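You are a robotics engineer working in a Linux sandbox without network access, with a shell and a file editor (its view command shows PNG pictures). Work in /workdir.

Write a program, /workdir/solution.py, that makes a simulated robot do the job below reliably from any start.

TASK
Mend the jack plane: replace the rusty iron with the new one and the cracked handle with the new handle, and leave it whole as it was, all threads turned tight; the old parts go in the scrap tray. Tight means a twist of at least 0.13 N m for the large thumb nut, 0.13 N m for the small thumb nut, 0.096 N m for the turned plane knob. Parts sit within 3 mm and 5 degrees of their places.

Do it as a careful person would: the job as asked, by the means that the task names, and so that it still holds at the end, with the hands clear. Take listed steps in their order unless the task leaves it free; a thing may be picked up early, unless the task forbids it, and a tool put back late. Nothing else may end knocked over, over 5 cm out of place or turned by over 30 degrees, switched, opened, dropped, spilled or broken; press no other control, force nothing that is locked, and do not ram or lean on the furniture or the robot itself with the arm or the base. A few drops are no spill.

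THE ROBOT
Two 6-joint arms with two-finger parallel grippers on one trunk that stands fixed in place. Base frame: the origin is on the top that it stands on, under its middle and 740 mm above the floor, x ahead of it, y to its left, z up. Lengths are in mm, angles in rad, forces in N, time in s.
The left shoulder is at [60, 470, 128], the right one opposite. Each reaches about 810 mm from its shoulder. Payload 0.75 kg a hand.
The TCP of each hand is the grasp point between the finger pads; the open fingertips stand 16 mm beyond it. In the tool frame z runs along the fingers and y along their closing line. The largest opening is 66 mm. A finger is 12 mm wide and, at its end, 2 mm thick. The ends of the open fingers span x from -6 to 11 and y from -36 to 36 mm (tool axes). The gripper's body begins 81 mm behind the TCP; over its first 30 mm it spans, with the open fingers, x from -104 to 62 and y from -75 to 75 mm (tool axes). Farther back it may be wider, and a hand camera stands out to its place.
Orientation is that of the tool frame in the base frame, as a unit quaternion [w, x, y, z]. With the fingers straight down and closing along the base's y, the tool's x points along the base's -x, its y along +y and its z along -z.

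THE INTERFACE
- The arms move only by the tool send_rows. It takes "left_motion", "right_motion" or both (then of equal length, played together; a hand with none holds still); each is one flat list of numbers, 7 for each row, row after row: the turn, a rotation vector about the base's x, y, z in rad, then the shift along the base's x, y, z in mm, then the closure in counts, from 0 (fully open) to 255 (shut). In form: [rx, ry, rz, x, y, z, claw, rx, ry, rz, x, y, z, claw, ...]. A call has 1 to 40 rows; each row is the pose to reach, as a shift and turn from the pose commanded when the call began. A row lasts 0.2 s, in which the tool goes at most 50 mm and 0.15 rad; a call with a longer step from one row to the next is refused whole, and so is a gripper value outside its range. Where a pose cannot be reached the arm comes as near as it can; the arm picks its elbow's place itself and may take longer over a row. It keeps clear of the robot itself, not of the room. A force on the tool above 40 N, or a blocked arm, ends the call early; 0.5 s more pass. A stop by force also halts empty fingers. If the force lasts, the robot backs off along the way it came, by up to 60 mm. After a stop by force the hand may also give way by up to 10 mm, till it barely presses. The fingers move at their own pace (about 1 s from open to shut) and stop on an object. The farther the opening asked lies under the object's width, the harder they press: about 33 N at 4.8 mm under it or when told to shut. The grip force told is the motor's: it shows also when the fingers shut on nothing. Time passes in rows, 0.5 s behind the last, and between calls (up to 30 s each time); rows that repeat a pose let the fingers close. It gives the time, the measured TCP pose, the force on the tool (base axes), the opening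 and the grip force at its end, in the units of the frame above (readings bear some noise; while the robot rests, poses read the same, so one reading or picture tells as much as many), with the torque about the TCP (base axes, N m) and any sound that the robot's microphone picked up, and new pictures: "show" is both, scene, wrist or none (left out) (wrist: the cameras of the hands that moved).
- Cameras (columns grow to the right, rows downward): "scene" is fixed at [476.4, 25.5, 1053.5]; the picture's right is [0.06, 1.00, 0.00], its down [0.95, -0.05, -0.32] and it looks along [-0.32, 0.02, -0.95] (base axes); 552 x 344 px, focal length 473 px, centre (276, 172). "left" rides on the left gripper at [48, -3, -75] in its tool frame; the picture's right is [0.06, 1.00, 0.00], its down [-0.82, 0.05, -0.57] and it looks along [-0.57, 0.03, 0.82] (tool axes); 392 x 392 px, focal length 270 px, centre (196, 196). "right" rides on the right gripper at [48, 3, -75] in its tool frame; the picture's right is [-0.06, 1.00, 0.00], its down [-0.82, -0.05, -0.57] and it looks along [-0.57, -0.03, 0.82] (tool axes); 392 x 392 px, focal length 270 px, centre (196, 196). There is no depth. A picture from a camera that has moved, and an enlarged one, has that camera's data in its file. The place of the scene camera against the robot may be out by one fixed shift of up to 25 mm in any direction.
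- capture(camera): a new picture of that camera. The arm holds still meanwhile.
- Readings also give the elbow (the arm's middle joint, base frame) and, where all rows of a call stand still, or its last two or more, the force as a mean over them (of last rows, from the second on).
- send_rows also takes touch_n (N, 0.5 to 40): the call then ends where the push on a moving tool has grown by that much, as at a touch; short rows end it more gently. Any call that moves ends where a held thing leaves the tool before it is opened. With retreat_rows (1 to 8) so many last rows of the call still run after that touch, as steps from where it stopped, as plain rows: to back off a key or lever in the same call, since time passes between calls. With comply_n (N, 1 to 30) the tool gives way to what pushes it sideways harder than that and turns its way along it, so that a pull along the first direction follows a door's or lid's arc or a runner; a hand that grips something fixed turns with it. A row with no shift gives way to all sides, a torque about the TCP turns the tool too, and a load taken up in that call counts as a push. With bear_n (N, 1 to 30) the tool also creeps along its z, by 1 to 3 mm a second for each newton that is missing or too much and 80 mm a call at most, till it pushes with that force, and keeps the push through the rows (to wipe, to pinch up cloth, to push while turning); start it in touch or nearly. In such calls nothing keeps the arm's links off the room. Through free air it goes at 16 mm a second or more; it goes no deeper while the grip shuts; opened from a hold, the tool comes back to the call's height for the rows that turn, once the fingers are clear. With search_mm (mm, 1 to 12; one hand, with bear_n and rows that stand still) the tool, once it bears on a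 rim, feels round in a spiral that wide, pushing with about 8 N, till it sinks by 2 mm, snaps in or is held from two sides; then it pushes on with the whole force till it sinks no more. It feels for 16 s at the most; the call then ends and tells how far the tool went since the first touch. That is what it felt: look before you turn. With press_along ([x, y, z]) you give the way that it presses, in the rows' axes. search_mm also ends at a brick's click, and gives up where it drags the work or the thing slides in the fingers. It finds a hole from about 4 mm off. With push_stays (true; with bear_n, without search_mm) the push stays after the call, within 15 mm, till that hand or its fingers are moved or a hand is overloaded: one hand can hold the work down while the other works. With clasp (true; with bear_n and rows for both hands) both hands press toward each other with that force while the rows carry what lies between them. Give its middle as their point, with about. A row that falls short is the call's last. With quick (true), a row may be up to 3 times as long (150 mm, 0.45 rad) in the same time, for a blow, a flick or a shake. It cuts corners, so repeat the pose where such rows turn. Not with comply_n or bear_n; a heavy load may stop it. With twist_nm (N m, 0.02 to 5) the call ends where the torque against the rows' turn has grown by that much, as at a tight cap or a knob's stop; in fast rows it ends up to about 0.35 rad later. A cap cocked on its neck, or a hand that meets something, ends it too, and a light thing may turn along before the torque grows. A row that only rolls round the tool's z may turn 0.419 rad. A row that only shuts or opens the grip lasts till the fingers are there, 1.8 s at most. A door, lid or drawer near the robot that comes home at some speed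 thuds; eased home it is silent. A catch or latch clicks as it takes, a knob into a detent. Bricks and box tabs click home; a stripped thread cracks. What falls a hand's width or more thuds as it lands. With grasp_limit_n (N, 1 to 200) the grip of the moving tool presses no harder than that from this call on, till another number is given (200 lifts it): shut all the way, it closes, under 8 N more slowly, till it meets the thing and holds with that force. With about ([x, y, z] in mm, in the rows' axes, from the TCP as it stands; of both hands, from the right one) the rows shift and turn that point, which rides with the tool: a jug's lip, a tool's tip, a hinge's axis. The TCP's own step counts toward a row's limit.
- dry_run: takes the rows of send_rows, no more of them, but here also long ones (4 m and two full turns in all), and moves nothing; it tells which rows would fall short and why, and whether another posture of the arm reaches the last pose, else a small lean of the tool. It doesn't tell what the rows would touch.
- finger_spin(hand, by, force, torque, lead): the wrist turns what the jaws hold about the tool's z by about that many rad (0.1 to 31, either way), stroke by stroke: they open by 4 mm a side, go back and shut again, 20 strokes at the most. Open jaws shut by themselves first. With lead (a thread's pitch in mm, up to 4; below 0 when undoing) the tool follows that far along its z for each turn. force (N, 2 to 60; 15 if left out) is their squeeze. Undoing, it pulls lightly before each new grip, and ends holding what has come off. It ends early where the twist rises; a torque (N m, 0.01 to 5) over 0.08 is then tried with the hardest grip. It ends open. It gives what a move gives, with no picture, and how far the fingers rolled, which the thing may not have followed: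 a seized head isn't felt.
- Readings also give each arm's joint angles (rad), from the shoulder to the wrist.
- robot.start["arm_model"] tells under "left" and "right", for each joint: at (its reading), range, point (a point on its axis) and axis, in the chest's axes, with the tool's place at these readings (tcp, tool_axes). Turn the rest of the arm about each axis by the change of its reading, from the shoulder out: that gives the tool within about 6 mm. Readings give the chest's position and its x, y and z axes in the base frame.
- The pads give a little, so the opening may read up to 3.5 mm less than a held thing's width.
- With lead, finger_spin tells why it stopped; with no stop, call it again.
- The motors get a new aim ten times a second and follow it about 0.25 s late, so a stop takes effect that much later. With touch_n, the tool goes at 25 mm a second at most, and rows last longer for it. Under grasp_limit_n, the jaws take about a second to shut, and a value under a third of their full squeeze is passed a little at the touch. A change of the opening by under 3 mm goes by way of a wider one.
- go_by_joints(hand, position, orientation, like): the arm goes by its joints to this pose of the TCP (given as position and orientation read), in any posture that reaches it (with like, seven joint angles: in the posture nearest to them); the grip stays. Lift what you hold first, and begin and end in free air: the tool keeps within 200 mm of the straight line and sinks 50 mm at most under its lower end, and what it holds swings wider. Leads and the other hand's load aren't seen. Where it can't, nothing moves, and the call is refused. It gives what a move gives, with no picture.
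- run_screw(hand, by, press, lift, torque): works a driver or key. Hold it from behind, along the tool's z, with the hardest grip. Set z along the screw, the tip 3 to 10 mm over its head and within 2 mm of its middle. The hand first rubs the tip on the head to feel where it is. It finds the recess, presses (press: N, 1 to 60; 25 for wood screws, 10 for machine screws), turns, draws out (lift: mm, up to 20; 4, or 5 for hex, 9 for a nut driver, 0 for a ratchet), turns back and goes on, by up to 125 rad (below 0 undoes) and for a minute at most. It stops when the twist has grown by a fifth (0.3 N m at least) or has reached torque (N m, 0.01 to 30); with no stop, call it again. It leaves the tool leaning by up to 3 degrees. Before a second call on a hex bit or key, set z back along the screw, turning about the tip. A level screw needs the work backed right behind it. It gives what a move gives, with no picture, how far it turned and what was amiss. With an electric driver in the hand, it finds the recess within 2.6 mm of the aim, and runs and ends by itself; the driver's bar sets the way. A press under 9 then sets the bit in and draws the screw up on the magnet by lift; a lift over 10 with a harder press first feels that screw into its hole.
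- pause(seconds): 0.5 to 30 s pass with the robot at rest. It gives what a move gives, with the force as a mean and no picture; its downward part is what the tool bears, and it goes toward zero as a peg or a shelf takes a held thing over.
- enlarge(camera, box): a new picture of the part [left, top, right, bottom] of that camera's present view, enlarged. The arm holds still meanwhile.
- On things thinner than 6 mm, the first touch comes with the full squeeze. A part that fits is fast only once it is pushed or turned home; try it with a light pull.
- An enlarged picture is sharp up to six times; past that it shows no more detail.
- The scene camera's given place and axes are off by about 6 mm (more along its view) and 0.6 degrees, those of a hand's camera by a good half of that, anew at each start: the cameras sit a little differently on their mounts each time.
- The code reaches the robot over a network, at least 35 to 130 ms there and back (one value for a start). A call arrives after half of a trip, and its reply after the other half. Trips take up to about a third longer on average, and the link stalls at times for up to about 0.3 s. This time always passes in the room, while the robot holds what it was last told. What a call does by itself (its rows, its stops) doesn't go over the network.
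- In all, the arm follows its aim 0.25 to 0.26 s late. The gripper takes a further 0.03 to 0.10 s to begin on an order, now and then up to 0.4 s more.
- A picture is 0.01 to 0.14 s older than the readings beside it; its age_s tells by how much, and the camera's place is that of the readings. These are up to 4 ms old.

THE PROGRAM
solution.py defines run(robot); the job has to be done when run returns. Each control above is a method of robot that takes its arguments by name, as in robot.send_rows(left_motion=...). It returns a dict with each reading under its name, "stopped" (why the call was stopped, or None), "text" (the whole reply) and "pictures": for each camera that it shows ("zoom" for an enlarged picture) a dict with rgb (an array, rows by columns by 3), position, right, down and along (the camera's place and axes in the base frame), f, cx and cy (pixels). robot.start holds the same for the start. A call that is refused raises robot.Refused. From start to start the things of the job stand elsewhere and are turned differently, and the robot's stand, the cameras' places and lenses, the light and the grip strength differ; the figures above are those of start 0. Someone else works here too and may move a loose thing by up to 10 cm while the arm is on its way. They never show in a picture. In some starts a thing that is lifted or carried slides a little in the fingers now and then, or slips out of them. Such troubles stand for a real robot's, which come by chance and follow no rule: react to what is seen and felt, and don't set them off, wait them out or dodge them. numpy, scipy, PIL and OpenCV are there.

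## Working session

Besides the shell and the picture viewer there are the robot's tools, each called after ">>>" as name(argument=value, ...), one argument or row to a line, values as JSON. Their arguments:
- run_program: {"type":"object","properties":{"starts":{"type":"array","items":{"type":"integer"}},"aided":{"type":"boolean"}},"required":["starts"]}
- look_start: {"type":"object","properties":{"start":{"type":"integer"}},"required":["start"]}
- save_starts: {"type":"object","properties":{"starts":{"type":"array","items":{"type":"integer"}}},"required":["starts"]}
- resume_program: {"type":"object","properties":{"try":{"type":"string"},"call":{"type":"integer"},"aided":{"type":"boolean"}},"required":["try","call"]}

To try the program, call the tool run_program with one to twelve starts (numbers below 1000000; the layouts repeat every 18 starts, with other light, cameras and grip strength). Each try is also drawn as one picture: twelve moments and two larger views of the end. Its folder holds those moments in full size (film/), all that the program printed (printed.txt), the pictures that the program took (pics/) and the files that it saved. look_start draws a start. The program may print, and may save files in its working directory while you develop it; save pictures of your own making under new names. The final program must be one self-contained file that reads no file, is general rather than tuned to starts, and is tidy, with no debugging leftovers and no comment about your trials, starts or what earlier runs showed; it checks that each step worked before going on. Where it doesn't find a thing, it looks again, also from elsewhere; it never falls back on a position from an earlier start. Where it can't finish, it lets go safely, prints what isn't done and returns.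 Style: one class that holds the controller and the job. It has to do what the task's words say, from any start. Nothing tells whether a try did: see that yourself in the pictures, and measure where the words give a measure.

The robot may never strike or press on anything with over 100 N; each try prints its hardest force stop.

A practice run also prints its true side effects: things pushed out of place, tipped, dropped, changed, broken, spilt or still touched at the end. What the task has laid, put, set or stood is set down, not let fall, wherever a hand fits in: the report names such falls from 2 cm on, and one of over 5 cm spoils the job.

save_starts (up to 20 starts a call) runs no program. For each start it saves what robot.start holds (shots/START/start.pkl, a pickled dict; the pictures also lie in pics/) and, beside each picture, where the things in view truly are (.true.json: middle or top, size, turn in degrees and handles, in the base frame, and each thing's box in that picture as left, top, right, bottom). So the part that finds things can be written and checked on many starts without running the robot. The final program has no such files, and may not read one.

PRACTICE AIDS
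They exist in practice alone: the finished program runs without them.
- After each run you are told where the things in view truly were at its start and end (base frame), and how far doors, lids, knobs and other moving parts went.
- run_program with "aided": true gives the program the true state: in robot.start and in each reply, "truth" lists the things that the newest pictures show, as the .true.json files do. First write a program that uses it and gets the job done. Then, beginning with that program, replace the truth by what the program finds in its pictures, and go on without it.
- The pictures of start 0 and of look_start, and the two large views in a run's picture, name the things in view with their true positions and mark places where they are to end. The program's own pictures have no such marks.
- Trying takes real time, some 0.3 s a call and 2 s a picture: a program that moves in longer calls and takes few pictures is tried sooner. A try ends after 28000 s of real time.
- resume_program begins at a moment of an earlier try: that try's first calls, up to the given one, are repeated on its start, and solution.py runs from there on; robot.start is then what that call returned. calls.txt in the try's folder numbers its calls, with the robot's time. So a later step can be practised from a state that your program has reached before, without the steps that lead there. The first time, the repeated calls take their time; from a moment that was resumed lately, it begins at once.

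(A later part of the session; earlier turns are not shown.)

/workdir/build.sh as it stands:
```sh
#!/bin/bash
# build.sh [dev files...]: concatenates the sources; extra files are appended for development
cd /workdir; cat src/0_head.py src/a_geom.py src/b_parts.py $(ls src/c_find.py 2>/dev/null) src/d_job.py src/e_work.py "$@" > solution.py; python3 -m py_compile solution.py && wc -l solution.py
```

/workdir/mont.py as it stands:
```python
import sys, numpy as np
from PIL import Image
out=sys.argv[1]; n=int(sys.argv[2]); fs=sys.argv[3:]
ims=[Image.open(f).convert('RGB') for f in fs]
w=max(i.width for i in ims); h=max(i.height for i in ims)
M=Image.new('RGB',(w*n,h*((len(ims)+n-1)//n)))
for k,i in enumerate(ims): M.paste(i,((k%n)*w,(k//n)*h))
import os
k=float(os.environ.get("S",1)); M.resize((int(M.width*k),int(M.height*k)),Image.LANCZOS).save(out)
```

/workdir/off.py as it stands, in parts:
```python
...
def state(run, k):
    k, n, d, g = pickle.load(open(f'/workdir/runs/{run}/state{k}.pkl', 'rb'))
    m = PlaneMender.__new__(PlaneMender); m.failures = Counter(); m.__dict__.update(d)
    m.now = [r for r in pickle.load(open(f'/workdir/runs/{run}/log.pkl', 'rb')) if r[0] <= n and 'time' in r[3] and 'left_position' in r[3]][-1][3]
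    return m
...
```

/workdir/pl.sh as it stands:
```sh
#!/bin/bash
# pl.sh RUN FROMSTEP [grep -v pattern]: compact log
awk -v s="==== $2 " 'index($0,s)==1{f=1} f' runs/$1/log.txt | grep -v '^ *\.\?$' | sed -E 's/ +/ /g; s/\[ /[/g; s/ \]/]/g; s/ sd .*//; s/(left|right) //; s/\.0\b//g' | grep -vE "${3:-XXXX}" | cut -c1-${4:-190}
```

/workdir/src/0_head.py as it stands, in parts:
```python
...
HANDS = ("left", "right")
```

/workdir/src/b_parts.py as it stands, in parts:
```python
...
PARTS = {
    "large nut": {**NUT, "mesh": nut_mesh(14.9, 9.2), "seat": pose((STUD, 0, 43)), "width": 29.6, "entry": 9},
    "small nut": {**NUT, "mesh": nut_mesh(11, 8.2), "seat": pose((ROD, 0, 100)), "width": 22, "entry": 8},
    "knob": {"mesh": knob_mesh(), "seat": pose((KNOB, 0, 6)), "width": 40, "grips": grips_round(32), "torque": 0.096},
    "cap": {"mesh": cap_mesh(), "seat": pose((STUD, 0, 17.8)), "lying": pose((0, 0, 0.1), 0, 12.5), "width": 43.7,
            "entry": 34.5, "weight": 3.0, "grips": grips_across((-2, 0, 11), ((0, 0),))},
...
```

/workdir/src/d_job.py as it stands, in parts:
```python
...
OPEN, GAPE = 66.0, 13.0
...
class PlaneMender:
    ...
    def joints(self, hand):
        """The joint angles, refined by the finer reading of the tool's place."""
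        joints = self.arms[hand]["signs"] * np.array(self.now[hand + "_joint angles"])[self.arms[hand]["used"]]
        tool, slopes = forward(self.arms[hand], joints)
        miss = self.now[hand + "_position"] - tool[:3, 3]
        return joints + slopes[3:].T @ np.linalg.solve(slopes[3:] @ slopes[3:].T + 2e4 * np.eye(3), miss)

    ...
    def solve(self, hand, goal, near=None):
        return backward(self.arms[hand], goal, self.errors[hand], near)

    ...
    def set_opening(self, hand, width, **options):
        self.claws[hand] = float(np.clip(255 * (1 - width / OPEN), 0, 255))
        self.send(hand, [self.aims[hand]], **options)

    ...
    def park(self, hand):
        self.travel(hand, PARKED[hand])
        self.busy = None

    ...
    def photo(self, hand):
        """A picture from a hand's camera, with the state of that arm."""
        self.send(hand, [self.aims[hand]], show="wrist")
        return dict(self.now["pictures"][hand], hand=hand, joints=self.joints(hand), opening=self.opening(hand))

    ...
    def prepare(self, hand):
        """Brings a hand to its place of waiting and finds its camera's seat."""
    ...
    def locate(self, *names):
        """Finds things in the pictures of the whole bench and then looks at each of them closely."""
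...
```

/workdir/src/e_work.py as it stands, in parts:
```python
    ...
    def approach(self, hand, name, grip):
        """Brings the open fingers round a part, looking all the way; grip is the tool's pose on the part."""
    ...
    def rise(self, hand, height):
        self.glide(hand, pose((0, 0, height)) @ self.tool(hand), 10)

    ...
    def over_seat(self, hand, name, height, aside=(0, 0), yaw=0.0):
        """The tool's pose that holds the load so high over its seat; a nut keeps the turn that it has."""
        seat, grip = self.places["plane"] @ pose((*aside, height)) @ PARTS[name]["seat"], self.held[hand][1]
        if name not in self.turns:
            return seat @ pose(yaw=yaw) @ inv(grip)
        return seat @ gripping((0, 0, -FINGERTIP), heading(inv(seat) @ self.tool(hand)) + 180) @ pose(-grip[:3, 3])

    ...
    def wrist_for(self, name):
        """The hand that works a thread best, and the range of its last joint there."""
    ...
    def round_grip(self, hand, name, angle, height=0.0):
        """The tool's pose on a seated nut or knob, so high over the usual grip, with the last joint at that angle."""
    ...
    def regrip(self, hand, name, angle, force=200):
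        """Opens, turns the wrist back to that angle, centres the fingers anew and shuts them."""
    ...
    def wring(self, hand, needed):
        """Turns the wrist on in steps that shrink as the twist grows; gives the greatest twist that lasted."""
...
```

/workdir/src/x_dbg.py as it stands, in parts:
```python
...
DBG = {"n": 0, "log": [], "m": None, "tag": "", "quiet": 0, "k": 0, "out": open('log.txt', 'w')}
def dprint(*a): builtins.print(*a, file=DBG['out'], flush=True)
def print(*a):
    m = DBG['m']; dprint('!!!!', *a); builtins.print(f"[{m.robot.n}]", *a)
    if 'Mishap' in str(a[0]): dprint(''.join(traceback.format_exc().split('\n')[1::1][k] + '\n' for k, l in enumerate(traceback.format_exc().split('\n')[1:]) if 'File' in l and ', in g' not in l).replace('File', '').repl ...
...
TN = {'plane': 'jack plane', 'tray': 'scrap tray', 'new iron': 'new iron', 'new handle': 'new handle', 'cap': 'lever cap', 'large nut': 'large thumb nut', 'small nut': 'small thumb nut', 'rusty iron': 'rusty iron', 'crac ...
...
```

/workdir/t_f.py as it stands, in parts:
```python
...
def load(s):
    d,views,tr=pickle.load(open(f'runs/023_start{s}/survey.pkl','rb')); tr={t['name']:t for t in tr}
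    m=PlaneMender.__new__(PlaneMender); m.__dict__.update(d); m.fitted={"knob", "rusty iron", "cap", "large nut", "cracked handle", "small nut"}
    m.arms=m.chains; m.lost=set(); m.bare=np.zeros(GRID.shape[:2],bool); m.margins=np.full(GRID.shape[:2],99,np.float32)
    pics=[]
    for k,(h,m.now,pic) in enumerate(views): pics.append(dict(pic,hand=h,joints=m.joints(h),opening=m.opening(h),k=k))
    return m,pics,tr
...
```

```bash
cd /workdir && cat > t_y.py <<'E'
import pickle,sys,numpy as np
for s in sys.argv[2:]:
    L=pickle.load(open(f'runs/{sys.argv[1]}_start{s}/log.pkl','rb'))
    for nut in ('large thumb nut','small thumb nut'):
        out=[];last=None
        for n,k,kw,r in L:
            T={t['name']:t for t in r.get('truth',[]) if 'centre' in t}
            if kw.get('show') and nut in T and 'jack plane' in T:
                y=(T[nut]['yaw']-T['jack plane']['yaw'])%360
                if last is None or abs(y-last)>1.1: out.append(f"{r['time']:.0f}:{y:.0f}")
                last=y if last is None or abs(y-last)>1.1 else last
        print(s,nut[:5],' '.join(out[-11:]))
E
python3 t_y.py 031 136 137 138 139 140 143 145; grep -h -E "wring|====" runs/031_start136/log.txt | tail -10 | cut -c1-260
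```

```text
136 large 768:322 782:351 806:20 821:49 845:79 864:236 886:218 1503:215 1507:213 1512:211 1517:208
136 small 1292:11 1295:177 1299:343 1321:12 1336:40 1350:69 1368:96 1380:122 1402:151 1415:333 1434:323
137 large 823:173 837:202 850:232 871:265 883:41 904:23 919:18 1586:16 1590:14 1595:12 1600:9
137 small 1373:20 1377:187 1407:216 1421:244 1433:273 1447:303 1460:333 1482:3 1494:178 1519:167 1636:165
138 large 768:245 795:272 812:301 827:331 842:1 858:31 879:61 909:91 925:323 950:305 965:296
138 small 1333:336 1370:359 1385:26 1399:55 1415:84 1434:114 1454:143 1475:192 1501:182 1646:180 1666:178
139 large 753:158 766:185 778:213 792:241 809:270 821:95 843:71 854:67 1509:64 1514:60 1518:58
139 small 1230:166 1234:332 1305:1 1319:30 1332:59 1347:89 1360:119 1378:149 1393:326 1417:311 1559:308
140 large 813:230 823:14 837:158 853:301 867:83 875:30 894:18 1508:16 1512:14 1517:12 1522:9
140 small 1291:190 1294:356 1323:24 1338:54 1353:84 1366:113 1380:143 1398:173 1409:345 1434:335 1557:333
143 large 1398:214 1422:242 1438:272 1450:301 1464:331 1481:1 1504:31 1521:130 1548:113 2198:111 2216:109
143 small 1940:272 1963:307 1980:340 1996:10 2008:40 2025:70 2046:100 2060:265 2085:257 2113:250 2246:248
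145 large 1091:255 1102:49 1114:204 1124:2 1138:158 1151:311 1167:118 1190:99 1205:96 1842:94 1846:92
145 small 1603:149 1607:315 1633:347 1650:18 1663:47 1677:77 1691:107 1713:138 1732:241 1754:226 1892:224
==== 8 screw_on large nut call 273 t 651.4 real 22:56:44
[370-386 t882] wring left 0.28 j5 -0.080 F [-1.1, 3.5, 0.5] G 33.1 0.03 0.07 0.15 0.14 0.12 0.12 0.13 0.19 0.15 0.21 0.23 0.25 0.20 0.23 0.23 0.28 0.29 0.32 jack plan [168, 83, 54] 86 0 | large thu [167, 67, 50] -56 0
==== 9 set_aside small nut call 389 t 886.0 real 23:00:29
==== 10 scrap cracked handle call 451 t 1027.3 real 23:02:38
==== 11 fit new handle call 503 t 1139.0 real 23:04:09
==== 12 screw_on small nut call 562 t 1235.2 real 23:05:29
[642-652 t1430] wring left 0.27 j5 0.047 F [-1.3, 0.1, -0.3] G 33.1 -0.03 0.02 -0.03 -0.05 -0.04 -0.01 0.01 0.05 0.19 0.14 0.16 0.21 0.17 0.23 0.25 0.27 0.25 0.30 jack plan [169, 85, 54] 86 0 | small thu [176, 183, 107] 49 0
==== 13 screw_on knob call 655 t 1434.0 real 23:08:50
[672-675 t1470] wring right 0.24 j5 0.250 F [-0.2, -3.4, 0.7] G 33.2 0.06 0.02 -0.04 -0.01 -0.03 -0.03 0.02 -0.04 0.00 0.02 -0.03 -0.01 0.01 -0.02 0.03 0.31 0.31 0.33 jack plan [169, 85, 54] 86 0 | turned pl [160, -34, 32] 86 0
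==== 14 withdraw None call 677 t 1474.0 real 23:09:22
```

```bash
cd /workdir && cat > src/x_exp3.py <<'E'


def exp(m):
    for h in HANDS: m.prepare(h)
    m.locate("plane")
    def yaw(name):
        T = {t['name']: t for t in m.now['truth'] if 'centre' in t}
        return f"nut {(T[TN[name]]['yaw'] - T['jack plane']['yaw']) % 360:.0f}"
    name = "large nut"
    DBG['part'] = name
    hand, low, high = m.wrist_for(name)
    m.approach(hand, name, m.round_grip(hand, name, 0.3))
    for wait in (0, 0, 0, 30, 30, 0, 120, 0, 120, 0, 300, 0, 300, 0, 30, 120, 300):
        m.set_opening(hand, PARTS[name]["width"] + GAPE)
        for k in range(wait // 30): m.now = m.robot.pause(seconds=30)
        m.regrip(hand, name, 0.3); m.photo(hand); y = yaw(name); n = len(DBG['log']); t = m.now['time']
        m.wring(hand, 0.13)
        tz = ' '.join(f"{100 * x[3][hand + '_torque'][2]:.0f}" for x in DBG['log'][n:])
        m.photo(hand)
        dprint('PROBE', f"t{t:.0f} wait {wait}", y, '->', yaw(name), '|', tz)
    m.set_opening(hand, PARTS[name]["width"] + GAPE); m.rise(hand, 40)
    m.park(m.busy)
E
./build.sh src/x_dbg.py src/x_exp3.py; ./pl.sh 031_start146 11 'fit o' 190 | head -40
```

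```text
1877 solution.py
==== 11 fit new handle call 537 t 1179.3 real 23:04:35
[537-537 t1179] plan new handle tool tilt 0 -> [125.7 130.6 6.] y111.3 t0.2
[538-539 t1185] travel at [310. -430. 316.] miss [-0.3 -0. 0.1] [0.1 0.9 1.8] F [1.2, -0.2, 0.5] w 37.7
[538-540 t1190] travel at [31. 146. 152.] miss [-0. 0. -0.] [-0.2 0. -2.4] F [0.7, -1.3, 1.5] w 37.6
[540-541 t1191] look new handle new handl [33, 146, 47] -96 0
[541-542 t1193] glide at [31. 145. 117.] miss [0.3 -0. 0.2] [-0.3 -0.1 -2.4] F [-0.7, 0.4, 0.2] w 37.6
[542-542 t1193] settle at [31. 145. 117.] miss [0.3 -0. 0.2] [-0.3 -0.1 -2.4] F [-0.7, 0.4, 0.2] w 37.6
[542-543 t1194] look new handle new handl [33, 146, 47] -96 0
[543-544 t1196] glide at [32. 145. 82.] miss [0.2 -0.1 0.1] [0.3 -0.3 -1.2] F [-0.3, 0.1, -0.5] w 37.6
[544-545 t1197] look new handle new handl [33, 146, 47] -96 0
[545-546 t1199] settle at [32. 145. 82.] miss [0.4 0.2 -0.2] [-0.3 -0.6 -0.9] F [0.8, -0.5, -0.1] w 37.6
[546-547 t1200] close new handle w 23.5 G 29
[547-547 t1200] take new handle [3.35 -0.4 82.83]
[547-548 t1202] glide at [32. 145. 99.] miss [-0.1 -0.2 0.1] [-0. -0.9 0.3] F [0.1, -1, -1.4] w 23.5
[548-549 t1204] glide at [32. 145. 111.] miss [-0.2 0. 0.1] [-0.1 -0.9 0.6] F [0.9, 0.3, -1.5] w 23.5
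[549-550 t1206] glide at [32. 145. 123.] miss [-0.1 -0.1 0.] [0.2 -0.2 0.2] F [0.3, 0.3, -0.7] w 23.5
[551-553 t1218] travel at [124. 133. 211.] miss [0. 0. 0.1] [0.1 -1.3 0.6] F [0.3, 0.1, -0.6] w 23.5
[553-554 t1218] look plane jack plan [159, 37, 54] 110 0 | new handl [127, 131, 173] 110 0 grip [-0.1 0.6 -0.3] [3.5 -0.5 82.9] h 120.1
!!!! Mishap: the arm cannot reach its goal.
 "", line 1731, in attempt
 "", line 1662, in fit
 "", line 1506, in thread
---- recover new handle set()
!!!! Mishap: the arm cannot reach its goal.
 "", line 1730, in attempt
 "", line 1842, in recover
 "", line 1717, in recover
 "", line 1710, in back_off
 "", line 1396, in lift
 "", line 1377, in pull
---- recover new handle set()
!!!! Mishap: the arm cannot reach its goal.
 "", line 1730, in attempt
 "", line 1842, in recover
 "", line 1717, in recover
 "", line 1710, in back_off
 "", line 1396, in lift
 "", line 1377, in pull
---- recover new handle set()
!!!! Mishap: the arm cannot reach its goal.
```

>>> run_program(
  starts=[148,149],
  aided=true,
)

```text
start 148: the program ran to its end; ended at 1842 s after 393 calls; force stops 0; side effects: none; picture: runs/032_start148/film.png
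truly, at the start (base frame, mm): jack plane middle [154.0, 81.0, 54.0], turned 73.0 degrees; new iron middle [241.0, 388.0, 14.0], turned 96.0 degrees; lever cap middle [148.0, 59.0, 26.0], turned 73.0 degrees; new handle middle [-24.0, 178.0, 47.0], turned 81.0 degrees; turned plane knob middle [120.0, -34.0, 32.0], turned 73.0 degrees; large thumb nut middle [149.0, 65.0, 50.0], turned 73.0 degrees; small thumb nut middle [182.0, 175.0, 107.0], turned 73.0 degrees; rusty iron middle [149.0, 65.0, 16.0], turned 73.0 degrees; cracked handle middle [182.0, 175.0, 53.0], turned 73.0 degrees; scrap top [160.0, -230.0, 4.0], turned 90.0 degrees; iron rest middle [211.0, 385.0, 6.0], turned 96.0 degrees; scrap tray middle [160.0, -230.0, 14.0], turned 90.0 degrees
truly, at the end (base frame, mm): jack plane middle [153.0, 83.0, 54.0], turned 70.0 degrees; new iron middle [241.0, 388.0, 14.0], turned 96.0 degrees; lever cap middle [145.0, 61.0, 26.0], turned 70.0 degrees; new handle middle [-24.0, 178.0, 47.0], turned 81.0 degrees; turned plane knob middle [111.0, -30.0, 32.0], turned 70.0 degrees; large thumb nut middle [147.0, 68.0, 50.0], turned -12.0 degrees; small thumb nut middle [187.0, 175.0, 107.0], turned 70.0 degrees; rusty iron middle [147.0, 67.0, 16.0], turned 70.0 degrees; cracked handle middle [187.0, 175.0, 53.0], turned 70.0 degrees; scrap top [160.0, -230.0, 4.0], turned 90.0 degrees; iron rest middle [211.0, 385.0, 6.0], turned 96.0 degrees; scrap tray middle [160.0, -230.0, 14.0], turned 90.0 degrees

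start 149: the program ran to its end; ended at 1815 s after 380 calls; force stops 0; side effects: none; picture: runs/032_start149/film.png
truly, at the start (base frame, mm): jack plane middle [136.0, 35.0, 54.0], turned 94.0 degrees; new iron middle [227.0, 298.0, 14.0], turned 101.0 degrees; lever cap middle [137.0, 12.0, 26.0], turned 94.0 degrees; new handle middle [39.0, 89.0, 47.0], turned 176.0 degrees; turned plane knob middle [143.0, -85.0, 32.0], turned 94.0 degrees; large thumb nut middle [137.0, 19.0, 50.0], turned 94.0 degrees; small thumb nut middle [130.0, 132.0, 107.0], turned 94.0 degrees; rusty iron middle [137.0, 18.0, 16.0], turned 94.0 degrees; cracked handle middle [130.0, 132.0, 53.0], turned 94.0 degrees; iron rest middle [197.0, 293.0, 6.0], turned 101.0 degrees; scrap tray middle [160.0, -230.0, 14.0], turned 90.0 degrees
truly, at the end (base frame, mm): jack plane middle [136.0, 35.0, 54.0], turned 93.0 degrees; new iron middle [227.0, 298.0, 14.0], turned 101.0 degrees; lever cap middle [137.0, 12.0, 26.0], turned 93.0 degrees; new handle middle [39.0, 89.0, 47.0], turned 176.0 degrees; turned plane knob middle [142.0, -85.0, 32.0], turned 93.0 degrees; large thumb nut middle [137.0, 19.0, 50.0], turned 13.0 degrees; small thumb nut middle [131.0, 133.0, 107.0], turned 93.0 degrees; rusty iron middle [137.0, 18.0, 16.0], turned 93.0 degrees; cracked handle middle [131.0, 133.0, 53.0], turned 93.0 degrees; scrap top [160.0, -230.0, 4.0], turned 90.0 degrees; iron rest middle [197.0, 293.0, 6.0], turned 101.0 degrees; scrap tray middle [160.0, -230.0, 14.0], turned 90.0 degrees
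```

```bash
cd /workdir; grep -h PROBE runs/032_*/log.txt | cut -c7-
```

```text
t179 wait 0 nut 0 -> nut 336 | 13 8 9 6 10 12 7 16 10 15 18 16 15 16 15 21 15 19
t205 wait 0 nut 336 -> nut 327 | 18 17 22 24 21 28 28 26 28
t221 wait 0 nut 327 -> nut 324 | 24 23 21 28 31 30
t265 wait 30 nut 324 -> nut 322 | 15 18 24 23 30 29
t310 wait 30 nut 322 -> nut 319 | -5 6 17 22 13 26 32 25 29
t327 wait 0 nut 319 -> nut 315 | 19 18 11 12 -9 9 21 24 27 27 31
t469 wait 120 nut 315 -> nut 311 | 13 25 18 25 15 15 14 5 6 12 21 28 26 29
t491 wait 0 nut 311 -> nut 308 | 29 21 30 24
t627 wait 120 nut 308 -> nut 305 | 28 23 30 26
t639 wait 0 nut 305 -> nut 303 | 22 30 33 26
t957 wait 300 nut 303 -> nut 299 | 14 29 32 21 29
t971 wait 0 nut 299 -> nut 296 | 22 33 32 28
t1291 wait 300 nut 296 -> nut 292 | 22 25 22 25 17 27 27 36
t1306 wait 0 nut 292 -> nut 289 | 5 6 7 11 17 27 27 26 31
t1355 wait 30 nut 289 -> nut 286 | 15 15 10 5 2 15 23 18 29 29 22 29
t1497 wait 120 nut 286 -> nut 282 | 23 25 25 24 16 15 14 14 11 7 10 23 28 30 27
t1826 wait 300 nut 282 -> nut 278 | 24 23 25 24 31 29
t168 wait 0 nut 0 -> nut 336 | 8 9 8 13 8 8 9 11 8 11 16 13 15 16 18 15 21 16
t193 wait 0 nut 336 -> nut 328 | 9 12 14 20 19 20 22 23 23 24 26 31
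t211 wait 0 nut 328 -> nut 321 | 27 22 22 24 21 20 18 15 15 7 13 18 22 26 23 27 27 28
t269 wait 30 nut 321 -> nut 317 | 25 25 24 29 27
t314 wait 30 nut 317 -> nut 314 | 23 27 31 30
t324 wait 0 nut 314 -> nut 311 | 27 27 33 31
t460 wait 120 nut 311 -> nut 309 | 29 26 28 31
t471 wait 0 nut 309 -> nut 309 | 10 25 27 25 30
t606 wait 120 nut 309 -> nut 306 | 14 18 21 26 26 24 31
t620 wait 0 nut 306 -> nut 303 | 8 11 7 9 20 24 31 24 27
t942 wait 300 nut 303 -> nut 298 | 13 13 10 5 11 16 16 24 25 31 21 31
t961 wait 0 nut 298 -> nut 292 | 18 23 26 23 20 21 12 18 8 7 4 17 22 21 23 29 25 26
t1294 wait 300 nut 292 -> nut 290 | 27 25 29 30
t1306 wait 0 nut 289 -> nut 287 | 25 29 33 30
t1352 wait 30 nut 287 -> nut 284 | 22 29 31 31
t1485 wait 120 nut 284 -> nut 282 | 30 24 33 35
t1802 wait 300 nut 282 -> nut 280 | 21 26 28 29
```

```bash
cd /workdir && cat off.py; cat > /tmp/a.py <<'E'
import sys; sys.path.insert(0,'/workdir')
from off import *
import glob
print(sorted(glob.glob('runs/031_start146/state11*')))
m=state('031_start146','11r554')
j=m.joints('left'); print(j, m.arms['left']['range'], m.arms['left']['elbow room'])
g=m.over_seat('left','new handle',107)
print(m.solve('left',g,j))
m.arms['left']['range']=m.arms['left']['range']*1.2
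print(m.solve('left',g,j))
m.arms['left']['elbow room']=200
print(m.solve('left',g,j))
E
python3 /tmp/a.py
```

```text
exec(open('/workdir/solution.py').read().split('# ---- development only')[0])
import pickle, time, glob, dev
np.set_printoptions(suppress=True, linewidth=200, precision=2)
def state(run, k):
    k, n, d, g = pickle.load(open(f'/workdir/runs/{run}/state{k}.pkl', 'rb'))
    m = PlaneMender.__new__(PlaneMender); m.failures = Counter(); m.__dict__.update(d)
    m.now = [r for r in pickle.load(open(f'/workdir/runs/{run}/log.pkl', 'rb')) if r[0] <= n and 'time' in r[3] and 'left_position' in r[3]][-1][3]
    return m
def shots(run):
    """(call, hand, reply, picture file) for each logged hand picture"""
    L = [(n, 'left' if 'left_motion' in kw else 'right', r) for n, k, kw, r in pickle.load(open(f'/workdir/runs/{run}/log.pkl', 'rb')) if kw.get('show') == 'wrist']
    fs = sorted((f for f in glob.glob(f'/workdir/runs/{run}/pics/*.png') if f.endswith(('left.png', 'right.png'))), key=lambda f: int(f.split('/')[-1].split('_')[0]))
    return [(*l, f) for l, f in zip(L, fs[-len(L):])]
def draw(c, mesh, view, cover=None, s=2, im=None, col=(0, 255, 255)):
    if im is None: im = cv2.resize(c['rgb'], None, fx=s, fy=s, interpolation=cv2.INTER_CUBIC)
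    for u, v in (outline(c, mesh, view, cover, 3, 3000)['places'] + .5) * s - .5: cv2.circle(im, (int(u * 16), int(v * 16)), 12, col, -1, cv2.LINE_AA, 4)
    return im
def fixarms(m, s):
    d = pickle.load(open(f'/workdir/runs/{s}/log.pkl', 'rb'))
    for h in HANDS:
        a = m.arms[h]
        if 'signs' not in a:
            g = np.sign([-a['axes'][0, 2], 1, 1, 1, 1, -a['axes'][5] @ a['tool'][:3, 2]]); a['signs'] = g; a['axes'] = a['axes'] * g[:, None]; a['at'] = a['at'] * g
            a['cross'] = np.cross(np.eye(3), a['axes'][:, None]); m.errors[h][:6] *= g
def why(m, hand, tool, opening, points, lift):
    j = m.solve(hand, tool)
    if j is None: return 'unreach'
    if m.solve(hand, pose((0, 0, lift)) @ tool, j) is None: return 'nolift'
    back = tool @ pose((0, 0, -70))
    r = [m.clearance(w, opening, points) for w in (tool, (tool + back) / 2, back, pose((0, 0, lift)) @ tool)]
    return f"room {np.round(r, 0)} back {m.solve(hand, back, j) is not None} tres {m.trespass(tool):.0f} j5 {j[5]:.1f} => {m.strain(hand, tool, opening, points, lift):.1f}"
['runs/031_start146/state11.pkl', 'runs/031_start146/state11r554.pkl']
[ 1.4  -0.03  1.69 -0.03  1.48 -3.03] [[-3.05  3.05]
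 [-1.82  1.22]
 [ 0.03  3.11]
 [-3.05  3.05]
 [-1.83  2.2 ]
 [-3.05  3.05]] 150
[ 1.4  -0.02  1.72 -0.02  1.44 -3.02]
[ 1.4  -0.02  1.72 -0.02  1.44 -3.02]
[ 1.4  -0.02  1.72 -0.02  1.44 -3.02]
```

```bash
cd /workdir && grep -n -B7 -A3 'does not sit' runs/031_start143/log.txt | grep -v '^[0-9]*-\s*"' | cut -c1-200 | head -40; grep -h gauge runs/031_*/log.txt | grep nut | awk '{$1="";$2=""; print}' | tr '\n' ';' | sed 's/gauge//g; s/  */ /g'
```

```text
426-[401-402 t883] travel left at [159.  62. 216.] miss [-0.3  0.  -0.1] [ 0.2 -0.7  0.2] F [1.1, -2.1, 1.2] w 65.9
427-   fit o122 confirm large nut share 0.89 step [-0.5  1.2 -0.5] [ 0.7 -0.1  1.1]
428-[403-404 t888] travel left at [122.  34. 186.] miss [-0.2 -0.2  0.1] [ 0.5 -0.6  0.7] F [-0.6, 0.5, -0.6] w 65.9
429-   fit o123 confirm large nut share 0.90 step [-0.8 -0.3 -0.5] [-1.4  1.1 -0.2]
430-[405-406 t894] travel left at [127.  -6. 166.] miss [-0.2 -0.1  0.1] [ 0.7 -0.8  0.4] F [-0.9, -1.3, 0.0] w 65.9
431-   fit o124 confirm large nut share 0.88 step [-0.3 -0.6 -0.2] [-0.8 -0.9 -0.9]
432-[400-407 t894] study left large nut True [158.9  10.9  43. ] y75.3 t0.1 fitted True TRUE large thu [159, 14, 50] 57 0
433:!!!! Mishap: the large nut does not sit right.
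--
586-[566-567 t1220] travel left at [156.  69. 216.] miss [ 0.1 -0.2  0. ] [-0.7 -0.6 -1.5] F [0.7, -1.7, 0.3] w 65.7
587-   fit o158 confirm large nut share 0.91 step [-0.2  1.   0.1] [ 0.5 -0.2  0.7]
588-[568-569 t1226] travel left at [119.  40. 186.] miss [0.1 0.  0.1] [-1.4 -0.2 -0.1] F [1.2, -2.0, 0.1] w 65.7
589-   fit o159 confirm large nut share 0.90 step [-0.7 -0.5 -0.3] [-1.   1.   0.1]
590-[570-571 t1231] travel left at [124.   0. 166.] miss [-0.2 -0.2 -0. ] [ 0.2 -1.6  0.4] F [-0.5, -0.4, -0.2] w 65.7
591-   fit o160 confirm large nut share 0.88 step [-0.2 -0.8  0.2] [-0.9 -0.5 -0.9]
592-[565-572 t1232] study left large nut True [155.6  17.6  43. ] y72.4 t0.0 fitted True TRUE large thu [155, 19, 50] 119 0
593:!!!! Mishap: the large nut does not sit right.
 large nut share 0.98 step [-1.2 2.8 -0. ] [1.1 0.4 2.3]; large nut [1.1 0.4 2.3] y-0.0 t3.1; small nut share 0.98 step [-1.3 2.1 0.2] [0.3 0.4 1.4]; small nut [0.3 0.4 1.4] y0.2 t2.5; large nut share 0.97 step [-2. 2. -0.2] [0.6 0.3 2. ]; large nut [0.6 0.3 2. ] y-0.2 t2.8; small nut share 0.95 step [-1.1 1.9 -0.4] [-0.2 0.1 0.6]; small nut [-0.2 0.1 0.6] y-0.4 t2.2; large nut share 0.96 step [-0.2 1.1 -0.1] [ 1. -0.1 -1.1]; large nut [ 1. -0.1 -1.1] y-0.1 t1.1; small nut share 0.99 step [-1.1 1.8 -0.1] [0.2 0.2 1.1]; small nut [0.2 0.2 1.1] y-0.2 t2.2; large nut share 0.96 step [-1.1 3. 0.6] [1. 0.2 2. ]; large nut [1. 0.2 2. ] y0.6 t3.2; small nut share 0.87 step [ 0.3 2.5 -0. ] [ 0.5 -0.3 2. ]; small nut [ 0.5 -0.3 2. ] y-0.0 t2.5; large nut share 0.93 step [-1.7 0.7 0.1] [0.6 0.6 1.9]; large nut [0.6 0.6 1.9] y0.1 t1.8; small nut share 0.90 step [0.5 2.1 0.1] [0.5 0.3 1.8]; small nut [0.5 0.3 1.8] y0.1 t2.2; large nut share 0.94 step [-0.5 2.9 0.3] [1.2 0.3 2.2]; large nut [1.2 0.3 2.2] y0.3 t2.9; small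 nut share 0.93 step [-1.2 1.5 0. ] [0.1 0.4 1.1]; small nut [0.1 0.4 1.1] y0.0 t1.9; large nut share 0.91 step [ 0.2 0.3 -0.5] [ 0.3 -0. -1.3]; large nut [ 0.3 -0. -1.3] y-0.5 t0.3; small nut share 0.97 step [-0.5 2.1 -0.3] [0.1 0.2 1. ]; small nut [0.1 0.2 1. ] y-0.3 t2.2; large nut share 0.96 step [-0.8 2.7 -0.5] [1.3 0.2 2.6]; large nut [1.3 0.2 2.6] y-0.5 t2.8; large nut share 0.97 step [-1.2 2.5 0.3] [1.2 0.2 2.6]; large nut [1.2 0.2 2.6] y0.2 t2.8; large nut share 0.96 step [-1.1 2.2 0.4] [1.1 0.2 2.5]; large nut [1.1 0.2 2.5] y0.4 t2.5; small nut share 0.94 step [-1.4 0.9 -0.3] [0. 0.3 1.3]; small nut [0. 0.3 1.3] y-0.3 t1.7; large nut share 0.92 step [ 0.4 0.2 -0.4] [ 0. 0.2 -0.7]; large nut [ 0. 0.2 -0.7] y-0.4 t0.5; small nut share 0.86 step [-0.2 2.3 -0.4] [0.7 0.4 2.2]; small nut [0.7 0.4 2.2] y-0.4 t2.3; large nut share 0.93 step [-1.9 0. -0.2] [0.5 0.5 1.2]; large nut [0.5 0.5 1.2] y-0.2 t1.9; small nut share 0.92 step [ 0.3 2.4 -0.1] [ 0.6 -0.1 1.9]; small nut [ 0.6 -0.1 1.9] y-0.1 t2.4; large nut share 0.98 step [0. 3. 0.4] [1.9 0.1 2.5]; large nut [1.9 0.1 2.5] y0.4 t3.0; large nut share 0.97 step [-0.5 3. 0.1] [1.4 0.3 2.5]; large nut [1.4 0.3 2.5] y0.1 t3.0; small nut share 0.84 step [0.2 2.8 0.3] [0.5 0.2 2.8]; small nut [0.5 0.2 2.8] y0.3 t2.8;
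```

```bash
cd /workdir && for p in "new iron" "cap" "new handle"; do grep -h "\] gauge $p" runs/031_*/log.txt runs/027_*/log.txt | sed "s/.*gauge $p//; s/  */ /g" | tr '\n' ';'; echo; echo; done; for s in 136 137 138 139 140 141 142 143 144 145 146 147; do awk '/^====/{k=$2} / roll /{t=$NF} /wring/{if(k!=p && k<13) printf " %s:%s",k,t; p=k}' runs/031_start$s/log.txt; done; echo; grep -h -B3 -A8 -E 'left the tool; ' runs/031_start1{37,39,44,45}/log.txt | grep -E "====|Mishap|candidates|study" | cut -c1-200
```

```text
 [-0.6 -0.2 -0.6] y0.4 t1.8; [-0.6 -0.5 -1.1] y-0.2 t1.1; [-0.8 -0.1 -0.4] y0.0 t1.6; [-0.5 0.2 -0.8] y-0.1 t0.8; [-0.1 -0.1 -1.1] y0.3 t1.2; [-0.6 -0.2 0.5] y0.0 t0.9; [-0.6 -0. -1. ] y0.1 t0.7; [-1.3 -0.9 1.9] y0.2 t0.4; [-0.7 -0.2 -0.1] y-0.2 t1.2; [-0.7 0.2 0.2] y0.1 t2.1; [0.1 0.4 0.3] y-0.4 t0.9; [-0.6 0.7 -0.2] y0.3 t0.2; [-0.8 -0.6 -1.2] y-0.2 t1.1; [-1.1 -0.1 -0.2] y-0.5 t1.9; [0.2 0.8 0.3] y-0.5 t0.7; [-0.8 0.1 -1.6] y0.3 t1.8; [-1. -0.5 -0. ] y0.1 t1.5; [-0.2 0.1 -1.1] y0.1 t2.2; [-0.5 -0.7 0.3] y0.8 t0.8; [-0.5 0.1 -0.9] y0.3 t0.9; [-0.2 0.3 -0.2] y0.2 t0.2; [-0.5 -0.2 -1.3] y0.3 t1.6; [-0.4 -0.1 -1.1] y0.2 t0.6; [-0.1 0.1 -1.2] y0.1 t1.6;

 [ 0.3 -0.4 0.5] y-0.1 t1.0; [-0.1 0.1 0.6] y-0.4 t1.2; [ 0. 0.2 -0.8] y0.4 t0.7; [ 0.1 -0.3 -0.3] y0.6 t0.8; [ 0.2 -0.1 0.4] y0.4 t0.8; [ 0. -0.4 -0.1] y0.1 t0.6; [ 0. -0.4 0.2] y0.2 t0.4; [-0.2 0. -0.1] y-0.0 t0.5; [-0. -0.6 -0.1] y-0.0 t0.4; [0.1 0.1 0.3] y0.3 t0.6; [ 0.1 -0.3 -0.1] y0.1 t0.5; [ 0.1 -0.2 -0.2] y0.1 t0.5; [0.1 0.1 0.8] y0.1 t0.8; [ 0. -0.1 -0.8] y0.1 t0.6; [0.5 0.5 0.5] y0.1 t1.2; [-0.2 0.1 -0.1] y0.2 t0.6; [ 0.2 -0.3 0.1] y-0.0 t0.8; [ 0. -0.3 0.1] y0.3 t0.1; [ 0. 0.5 -0.9] y-0.0 t0.7; [ 0.5 -0.6 0.6] y0.2 t1.0; [-0.1 0.2 0.1] y0.1 t0.8; [-0.2 0.3 0.1] y0.0 t0.9; [ 0.1 -0.1 0. ] y0.1 t0.9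; [ 0.3 -0.2 0.1] y0.3 t0.8;

 [ 0.2 -0.3 -1. ] y-0.2 t0.2; [-0.1 -0.3 -0.8] y0.1 t0.3; [-0. -0.2 0.2] y-0.1 t0.2; [-0.1 0.3 0.7] y-0.1 t0.2; [-0.1 -0. 0.4] y0.1 t0.2; [ 0. -0.5 -0.7] y-0.4 t0.3; [-0.1 -0.3 0.2] y-0.0 t0.1; [ 0. -0.2 -0.9] y0.1 t0.1; [-0.2 -0.1 0.1] y-0.1 t0.2; [-0.1 -0.1 -0. ] y0.1 t0.0; [ 0.3 -0.1 0.6] y-0.1 t0.1; [-0. -0.1 -1.1] y-0.1 t0.2; [0.1 0.1 0.3] y-0.4 t0.4; [0.2 0.2 0. ] y0.1 t0.2; [0.1 0.2 0.5] y-0.8 t0.3; [ 0.3 -0.1 -1.1] y-0.1 t0.2; [ 0.1 -0.1 -0.9] y0.2 t0.1; [-0.1 -0.4 0.1] y-0.2 t0.2; [-0.2 -0.2 0.4] y0.0 t0.2; [-0. 0. 0.1] y0.1 t0.1; [0.7 0.1 0.1] y0.7 t0.5; [-0.2 -0.4 0.1] y0.1 t0.2;

 8:-0.11 12:-0.03 8:-0.16 12:-0.05 8:-0.82 12:-0.41 8:-0.02 12:-0.05 8:-0.19 12:-0.06 8:-0.19 12:-0.08 8:0.06 12:-0.07 8:-0.28 12:-0.08 8:-0.00 12:-0.06 8:-0.26 12:-0.29 8:-0.21 8:-0.14 12:-0.05
!!!! Mishap: the left arm stopped in row 2 (left hand): the held thing left the tool; the commanded pose is now the measured one.
!!!! Mishap: the left arm stopped in row 9 (left hand): the held thing left the tool; the commanded pose is now the measured one.
!!!! Mishap: the right arm stopped in row 8 (right hand): the held thing left the tool; the commanded pose is now the measured one.
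!!!! Mishap: the left arm stopped in row 22 (left hand): the held thing left the tool; the commanded pose is now the measured one.
```

```bash
cd /workdir && for s in 137 139 144 145; do echo "#### $s"; grep -v -E '^\s+("|fit o)' runs/031_start$s/log.txt | grep -B4 -A22 'Mishap: the .* left the tool' | grep -E "====|STOP|candidates|study|take|look|plan" | cut -c1-190; done; grep -v -E '^\s+("|fit o)' runs/031_start145/log.txt | grep -B7 -A3 'not where it was' | cut -c1-200
```

```text
#### 137
[591-591 t1295] take left small nut [ 0.08  0.   18.77]
  [593] send_rows {} STOP stopped in row 2 (left hand): the held thing left the tool; the commanded pose is now the measured one
[599-599 t1309] candidates small nut [ 95.8 207.3  -1.5] y0.5 t1.5 ; [101.8 207.1  16.9] y0.5 t2.3 ; [ 94.4 207.3  13.3] y0.4 t178.0 TRUE small thu [88, 206, 7] -15 0
[599-606 t1324] study left small nut True [ 96.3 206.4   0. ] y1.7 t0.0 fitted False TRUE small thu [88, 206, 7] -15 0
[606-606 t1324] plan small nut left tool tilt 0 -> [181.1 179.7 100.1] y75.9 t0.1
[608-609 t1329] look left small nut small thu [88, 206, 7] -15 0
[611-612 t1342] look left small nut small thu [88, 206, 7] -15 0
[613-614 t1344] look left small nut small thu [88, 206, 7] -15 0
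[615-616 t1347] look left small nut small thu [88, 206, 7] -15 0
#### 139
  [237] send_rows {} STOP stopped in row 9 (left hand): the held thing left the tool; the commanded pose is now the measured one
[242-242 t572] candidates cap [247.7 183.3   1.4] y163.8 t12.2 ; [252.2 181.2  25.4] y-16.5 t175.1 ; [243.5 184.   12.3] y164.0 t10.4 TRUE lever cap [243, 179, 9] 164 12
[242-249 t590] study left cap True [247.3 182.7   0.1] y163.6 t12.5 fitted False TRUE lever cap [243, 179, 9] 164 12
[249-249 t590] plan cap left tool tilt 12 -> [174.2  70.3  18. ] y106.1 t0.1
[251-252 t596] look left cap lever cap [243, 179, 9] 164 12
[253-254 t599] look left cap lever cap [243, 179, 9] 164 12
[255-256 t602] look left cap lever cap [243, 179, 9] 164 12
[260-260 t608] take left cap [ 5.39 -0.28 27.18]
#### 144
[176-176 t456] take right rusty iron [51.05  0.55 10.14]
  [177] send_rows {} STOP stopped in row 8 (right hand): the held thing left the tool; the commanded pose is now the measured one
[183-183 t469] candidates rusty iron [175.2 -37.2  18.1] y113.8 t11.9 ; [175.1 -37.6  23.3] y113.5 t5.2 ; [175.1 -40.   33.1] y113.1 t3.0 TRUE rusty iro [171, -37, 16] 112 12
[183-190 t485] study right rusty iron True [174.8 -37.6  26.2] y113.5 t3.8 fitted False TRUE rusty iro [171, -37, 16] 112 12
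[190-190 t485] plan rusty iron right tool tilt 15 -> [ 273.2 -283.     5.8] y-89.8 t0.0
[192-193 t490] look right rusty iron rusty iro [171, -37, 16] 112 12
[194-195 t493] look right rusty iron rusty iro [171, -37, 16] 112 12
[196-197 t496] look right rusty iron rusty iro [171, -37, 16] 112 12
[205-205 t508] take right rusty iron [-42.38   0.25   0.97]
#### 145
  [132] send_rows {} STOP stopped in row 22 (left hand): the held thing left the tool; the commanded pose is now the measured one
[137-137 t358] candidates plane [99.5 66.6 -3. ] y94.5 t0.3 TRUE jack plan [103, 66, 54] 95 0
[137-144 t375] study left plane True [100.2  66.3  -0. ] y94.4 t0.0 fitted False TRUE jack plan [103, 66, 54] 95 0
[147-147 t380] candidates new handle [150.4 125.6  11.4] y178.7 t89.5 ; [151.8 126.8   5.5] y178.2 t80.0 TRUE new handl [153, 171, 17] 179 92
[147-154 t400] study left new handle True [150.  125.2  14. ] y178.6 t91.3 fitted False TRUE new handl [153, 171, 17] 179 92
[154-154 t400] plan new handle None
[154-154 t400] plan new handle None
[154-154 t400] plan new handle left tool tilt 48 -> [200. 155.   0.] y-45.0 t0.0
[156-157 t412] look left new handle new handl [153, 171, 17] 179 92
[86-87 t250] glide left at [213. 257.  65.] miss [-0.6 -0.4  0.1] [ 0.6 -0.6  2.1] F [0.6, -1.5, -1.8] w 39.2
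[87-88 t252] glide left at [213. 257.  77.] miss [-0.5 -0.3  0. ] [ 0.1 -0.9  2.7] F [1.5, -0.9, -0.7] w 39.2
[89-90 t262] travel left at [198. 214.  90.] miss [ 0.   0.6 -0.2] [-1.7  0.3 -1.3] F [0.5, -1.2, -0.4] w 39.2
[91-92 t265] glide left at [198. 214.  51.] miss [ 0.8  0.8 -0.4] [-2.   1.4 -5.4] F [-0.2, 3.8, 5.0] w 39.2
[92-99 t275] settle left at [198. 214.  51.] miss [0.9 1.6 0.4] [-2.3  2.  -5. ] F [-2.8, 3.1, 14.0] w 39.2
[99-100 t277] glide left at [198. 214.  43.] miss [2.3 2.2 0.3] [ -2.4   3.7 -10.5] F [-3.1, 2.4, 20.9] w 39.5
[102-103 t282] glide left at [204. 250.  71.] miss [-0.6 -0.7 -0. ] [ 1.1 -0.9  2.4] F [-0.7, 0.0, 0.5] w 53.7
!!!! Mishap: the new handle is not where it was.

---- recover new handle {'new handle'}
[104-105 t285] glide left at [209. 300.  94.] miss [-0.7 -0.5  0.1] [ 2.8 -0.9  1.6] F [-1.7, -0.3, -0.4] w 53.7
```

```bash
cd /workdir && cat > t_dr.py <<'E'
import glob,re,sys
for f in sorted(sum((glob.glob(f'runs/{r}_*/log.txt') for r in sys.argv[1:]),[])):
    L=open(f).read().split('\n'); step=''
    for i,l in enumerate(L):
        if l.startswith('===='): step=' '.join(l.split()[1:5])
        if l.startswith('!!!!') and ('INJECTED' in l or 'left the tool' in l or 'left the fingers' in l):
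            c=[x for x in L[i:i+400] if ' candidates ' in x and 'candidates plane' not in x and not x.rstrip().endswith('TRUE')][:1]
            print(f[5:17],step[:24],'|',l.split('from')[-1][:24] if 'INJ' in l else 'natural','|',c[0].split('TRUE')[1] if c else None)
E
python3 t_dr.py 021 025 026 027 028 031
```

```text
025_start75/ 4 set_aside cap call | natural |  lever cap [148, 39, 26] 100 0
027_start107 8 screw_on large nut | natural |  large thu [267, -43, 7] -114 0
028_start108 8 screw_on large nut |  [305.  -8.  50.]. |  large thu [283, -3, 7] 88 0
028_start109 1 stand_up new handle |  [185. 298. 141.]. |  new handl [166, 313, 21] -138 79
028_start109 10 scrap cracked handle | natural |  cracked h [97, 170, 59] 109 1
028_start110 8 screw_on large nut |  [193.  69.  67.]. |  large thu [195, 83, 7] -55 0
028_start110 10 scrap cracked handle |  [308. -36.  71.]. |  cracked h [239, -304, -728] -162 90
028_start111 7 fit cap call |  [147.  51. 126.]. |  lever cap [76, 69, 22] 92 90
028_start112 7 fit cap call |  [105. 117. 125.]. |  lever cap [78, 141, 9] -55 12
028_start112 8 screw_on large nut |  [219.  45.  70.]. |  large thu [237, 46, 7] -86 0
028_start113 4 set_aside cap call | natural |  lever cap [249, 67, 15] 126 21
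028_start113 6 fit new iron |  [140.  19.  75.]. |  new iron [217, 43, 18] -161 10
028_start113 10 scrap cracked handle |  [ 229. -246.   50.]. |  cracked h [247, -259, 35] -91 103
028_start114 6 fit new iron |  [251. 148. 151.]. |  new iron [-249, -119, -738] 42 180
028_start116 7 fit cap call |  [142.   2.  75.]. |  lever cap [204, 7, 15] 115 22
028_start117 6 fit new iron |  [206. 238. 165.]. |  new iron [194, 333, 14] 75 11
028_start118 7 fit cap call |  [121.  85. 124.]. |  lever cap [95, 94, 9] 32 12
028_start118 7 fit cap call | natural |  lever cap [92, 88, 9] 32 12
028_start119 5 scrap rusty iron | natural |  rusty iro [146, 65, 16] 79 12
028_start119 10 scrap cracked handle |  [ 174. -206.   68.]. |  cracked h [172, -239, 19] -148 87
031_start137 12 screw_on small nut | natural |  small thu [88, 206, 7] -15 0
031_start139 7 fit cap call | natural |  lever cap [243, 179, 9] 164 12
031_start144 5 scrap rusty iron | natural |  rusty iro [171, -37, 16] 112 12
031_start145 1 stand_up new handle | natural |  new handl [153, 171, 17] 179 92
```

```bash
cd /workdir && grep -A22 'Mishap' runs/031_start144/log.txt | grep -E 'fit o|study' | cut -c1-150; S=0.45 python3 mont.py /tmp/m.png 4 $(grep -A22 'Mishap' runs/031_start144/log.txt | grep -o 'fit o[0-9]*' | head -4 | sed 's/fit /runs\/031_start144\//; s/$/.jpg/')
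```

```text
   fit o055 confirm rusty iron share 0.99 step [-0.6  2.8 -0.1] [0.2 0.1 2.8]
   fit o056 confirm rusty iron share 0.92 step [ 0.1  4.7 -0.1] [0.4 0.5 4.3]
   fit o057 confirm rusty iron share 0.82 step [ 0.2  0.7 -0.1] [ 0.4 -0.9  1.2]
   fit o058 confirm rusty iron share 0.85 step [-0.5  0.1  0.5] [2.2 0.6 2.5]
[183-190 t485] study right rusty iron True [174.8 -37.6  26.2] y113.5 t3.8 fitted False TRUE rusty iro [171, -37, 16] 112 12
```

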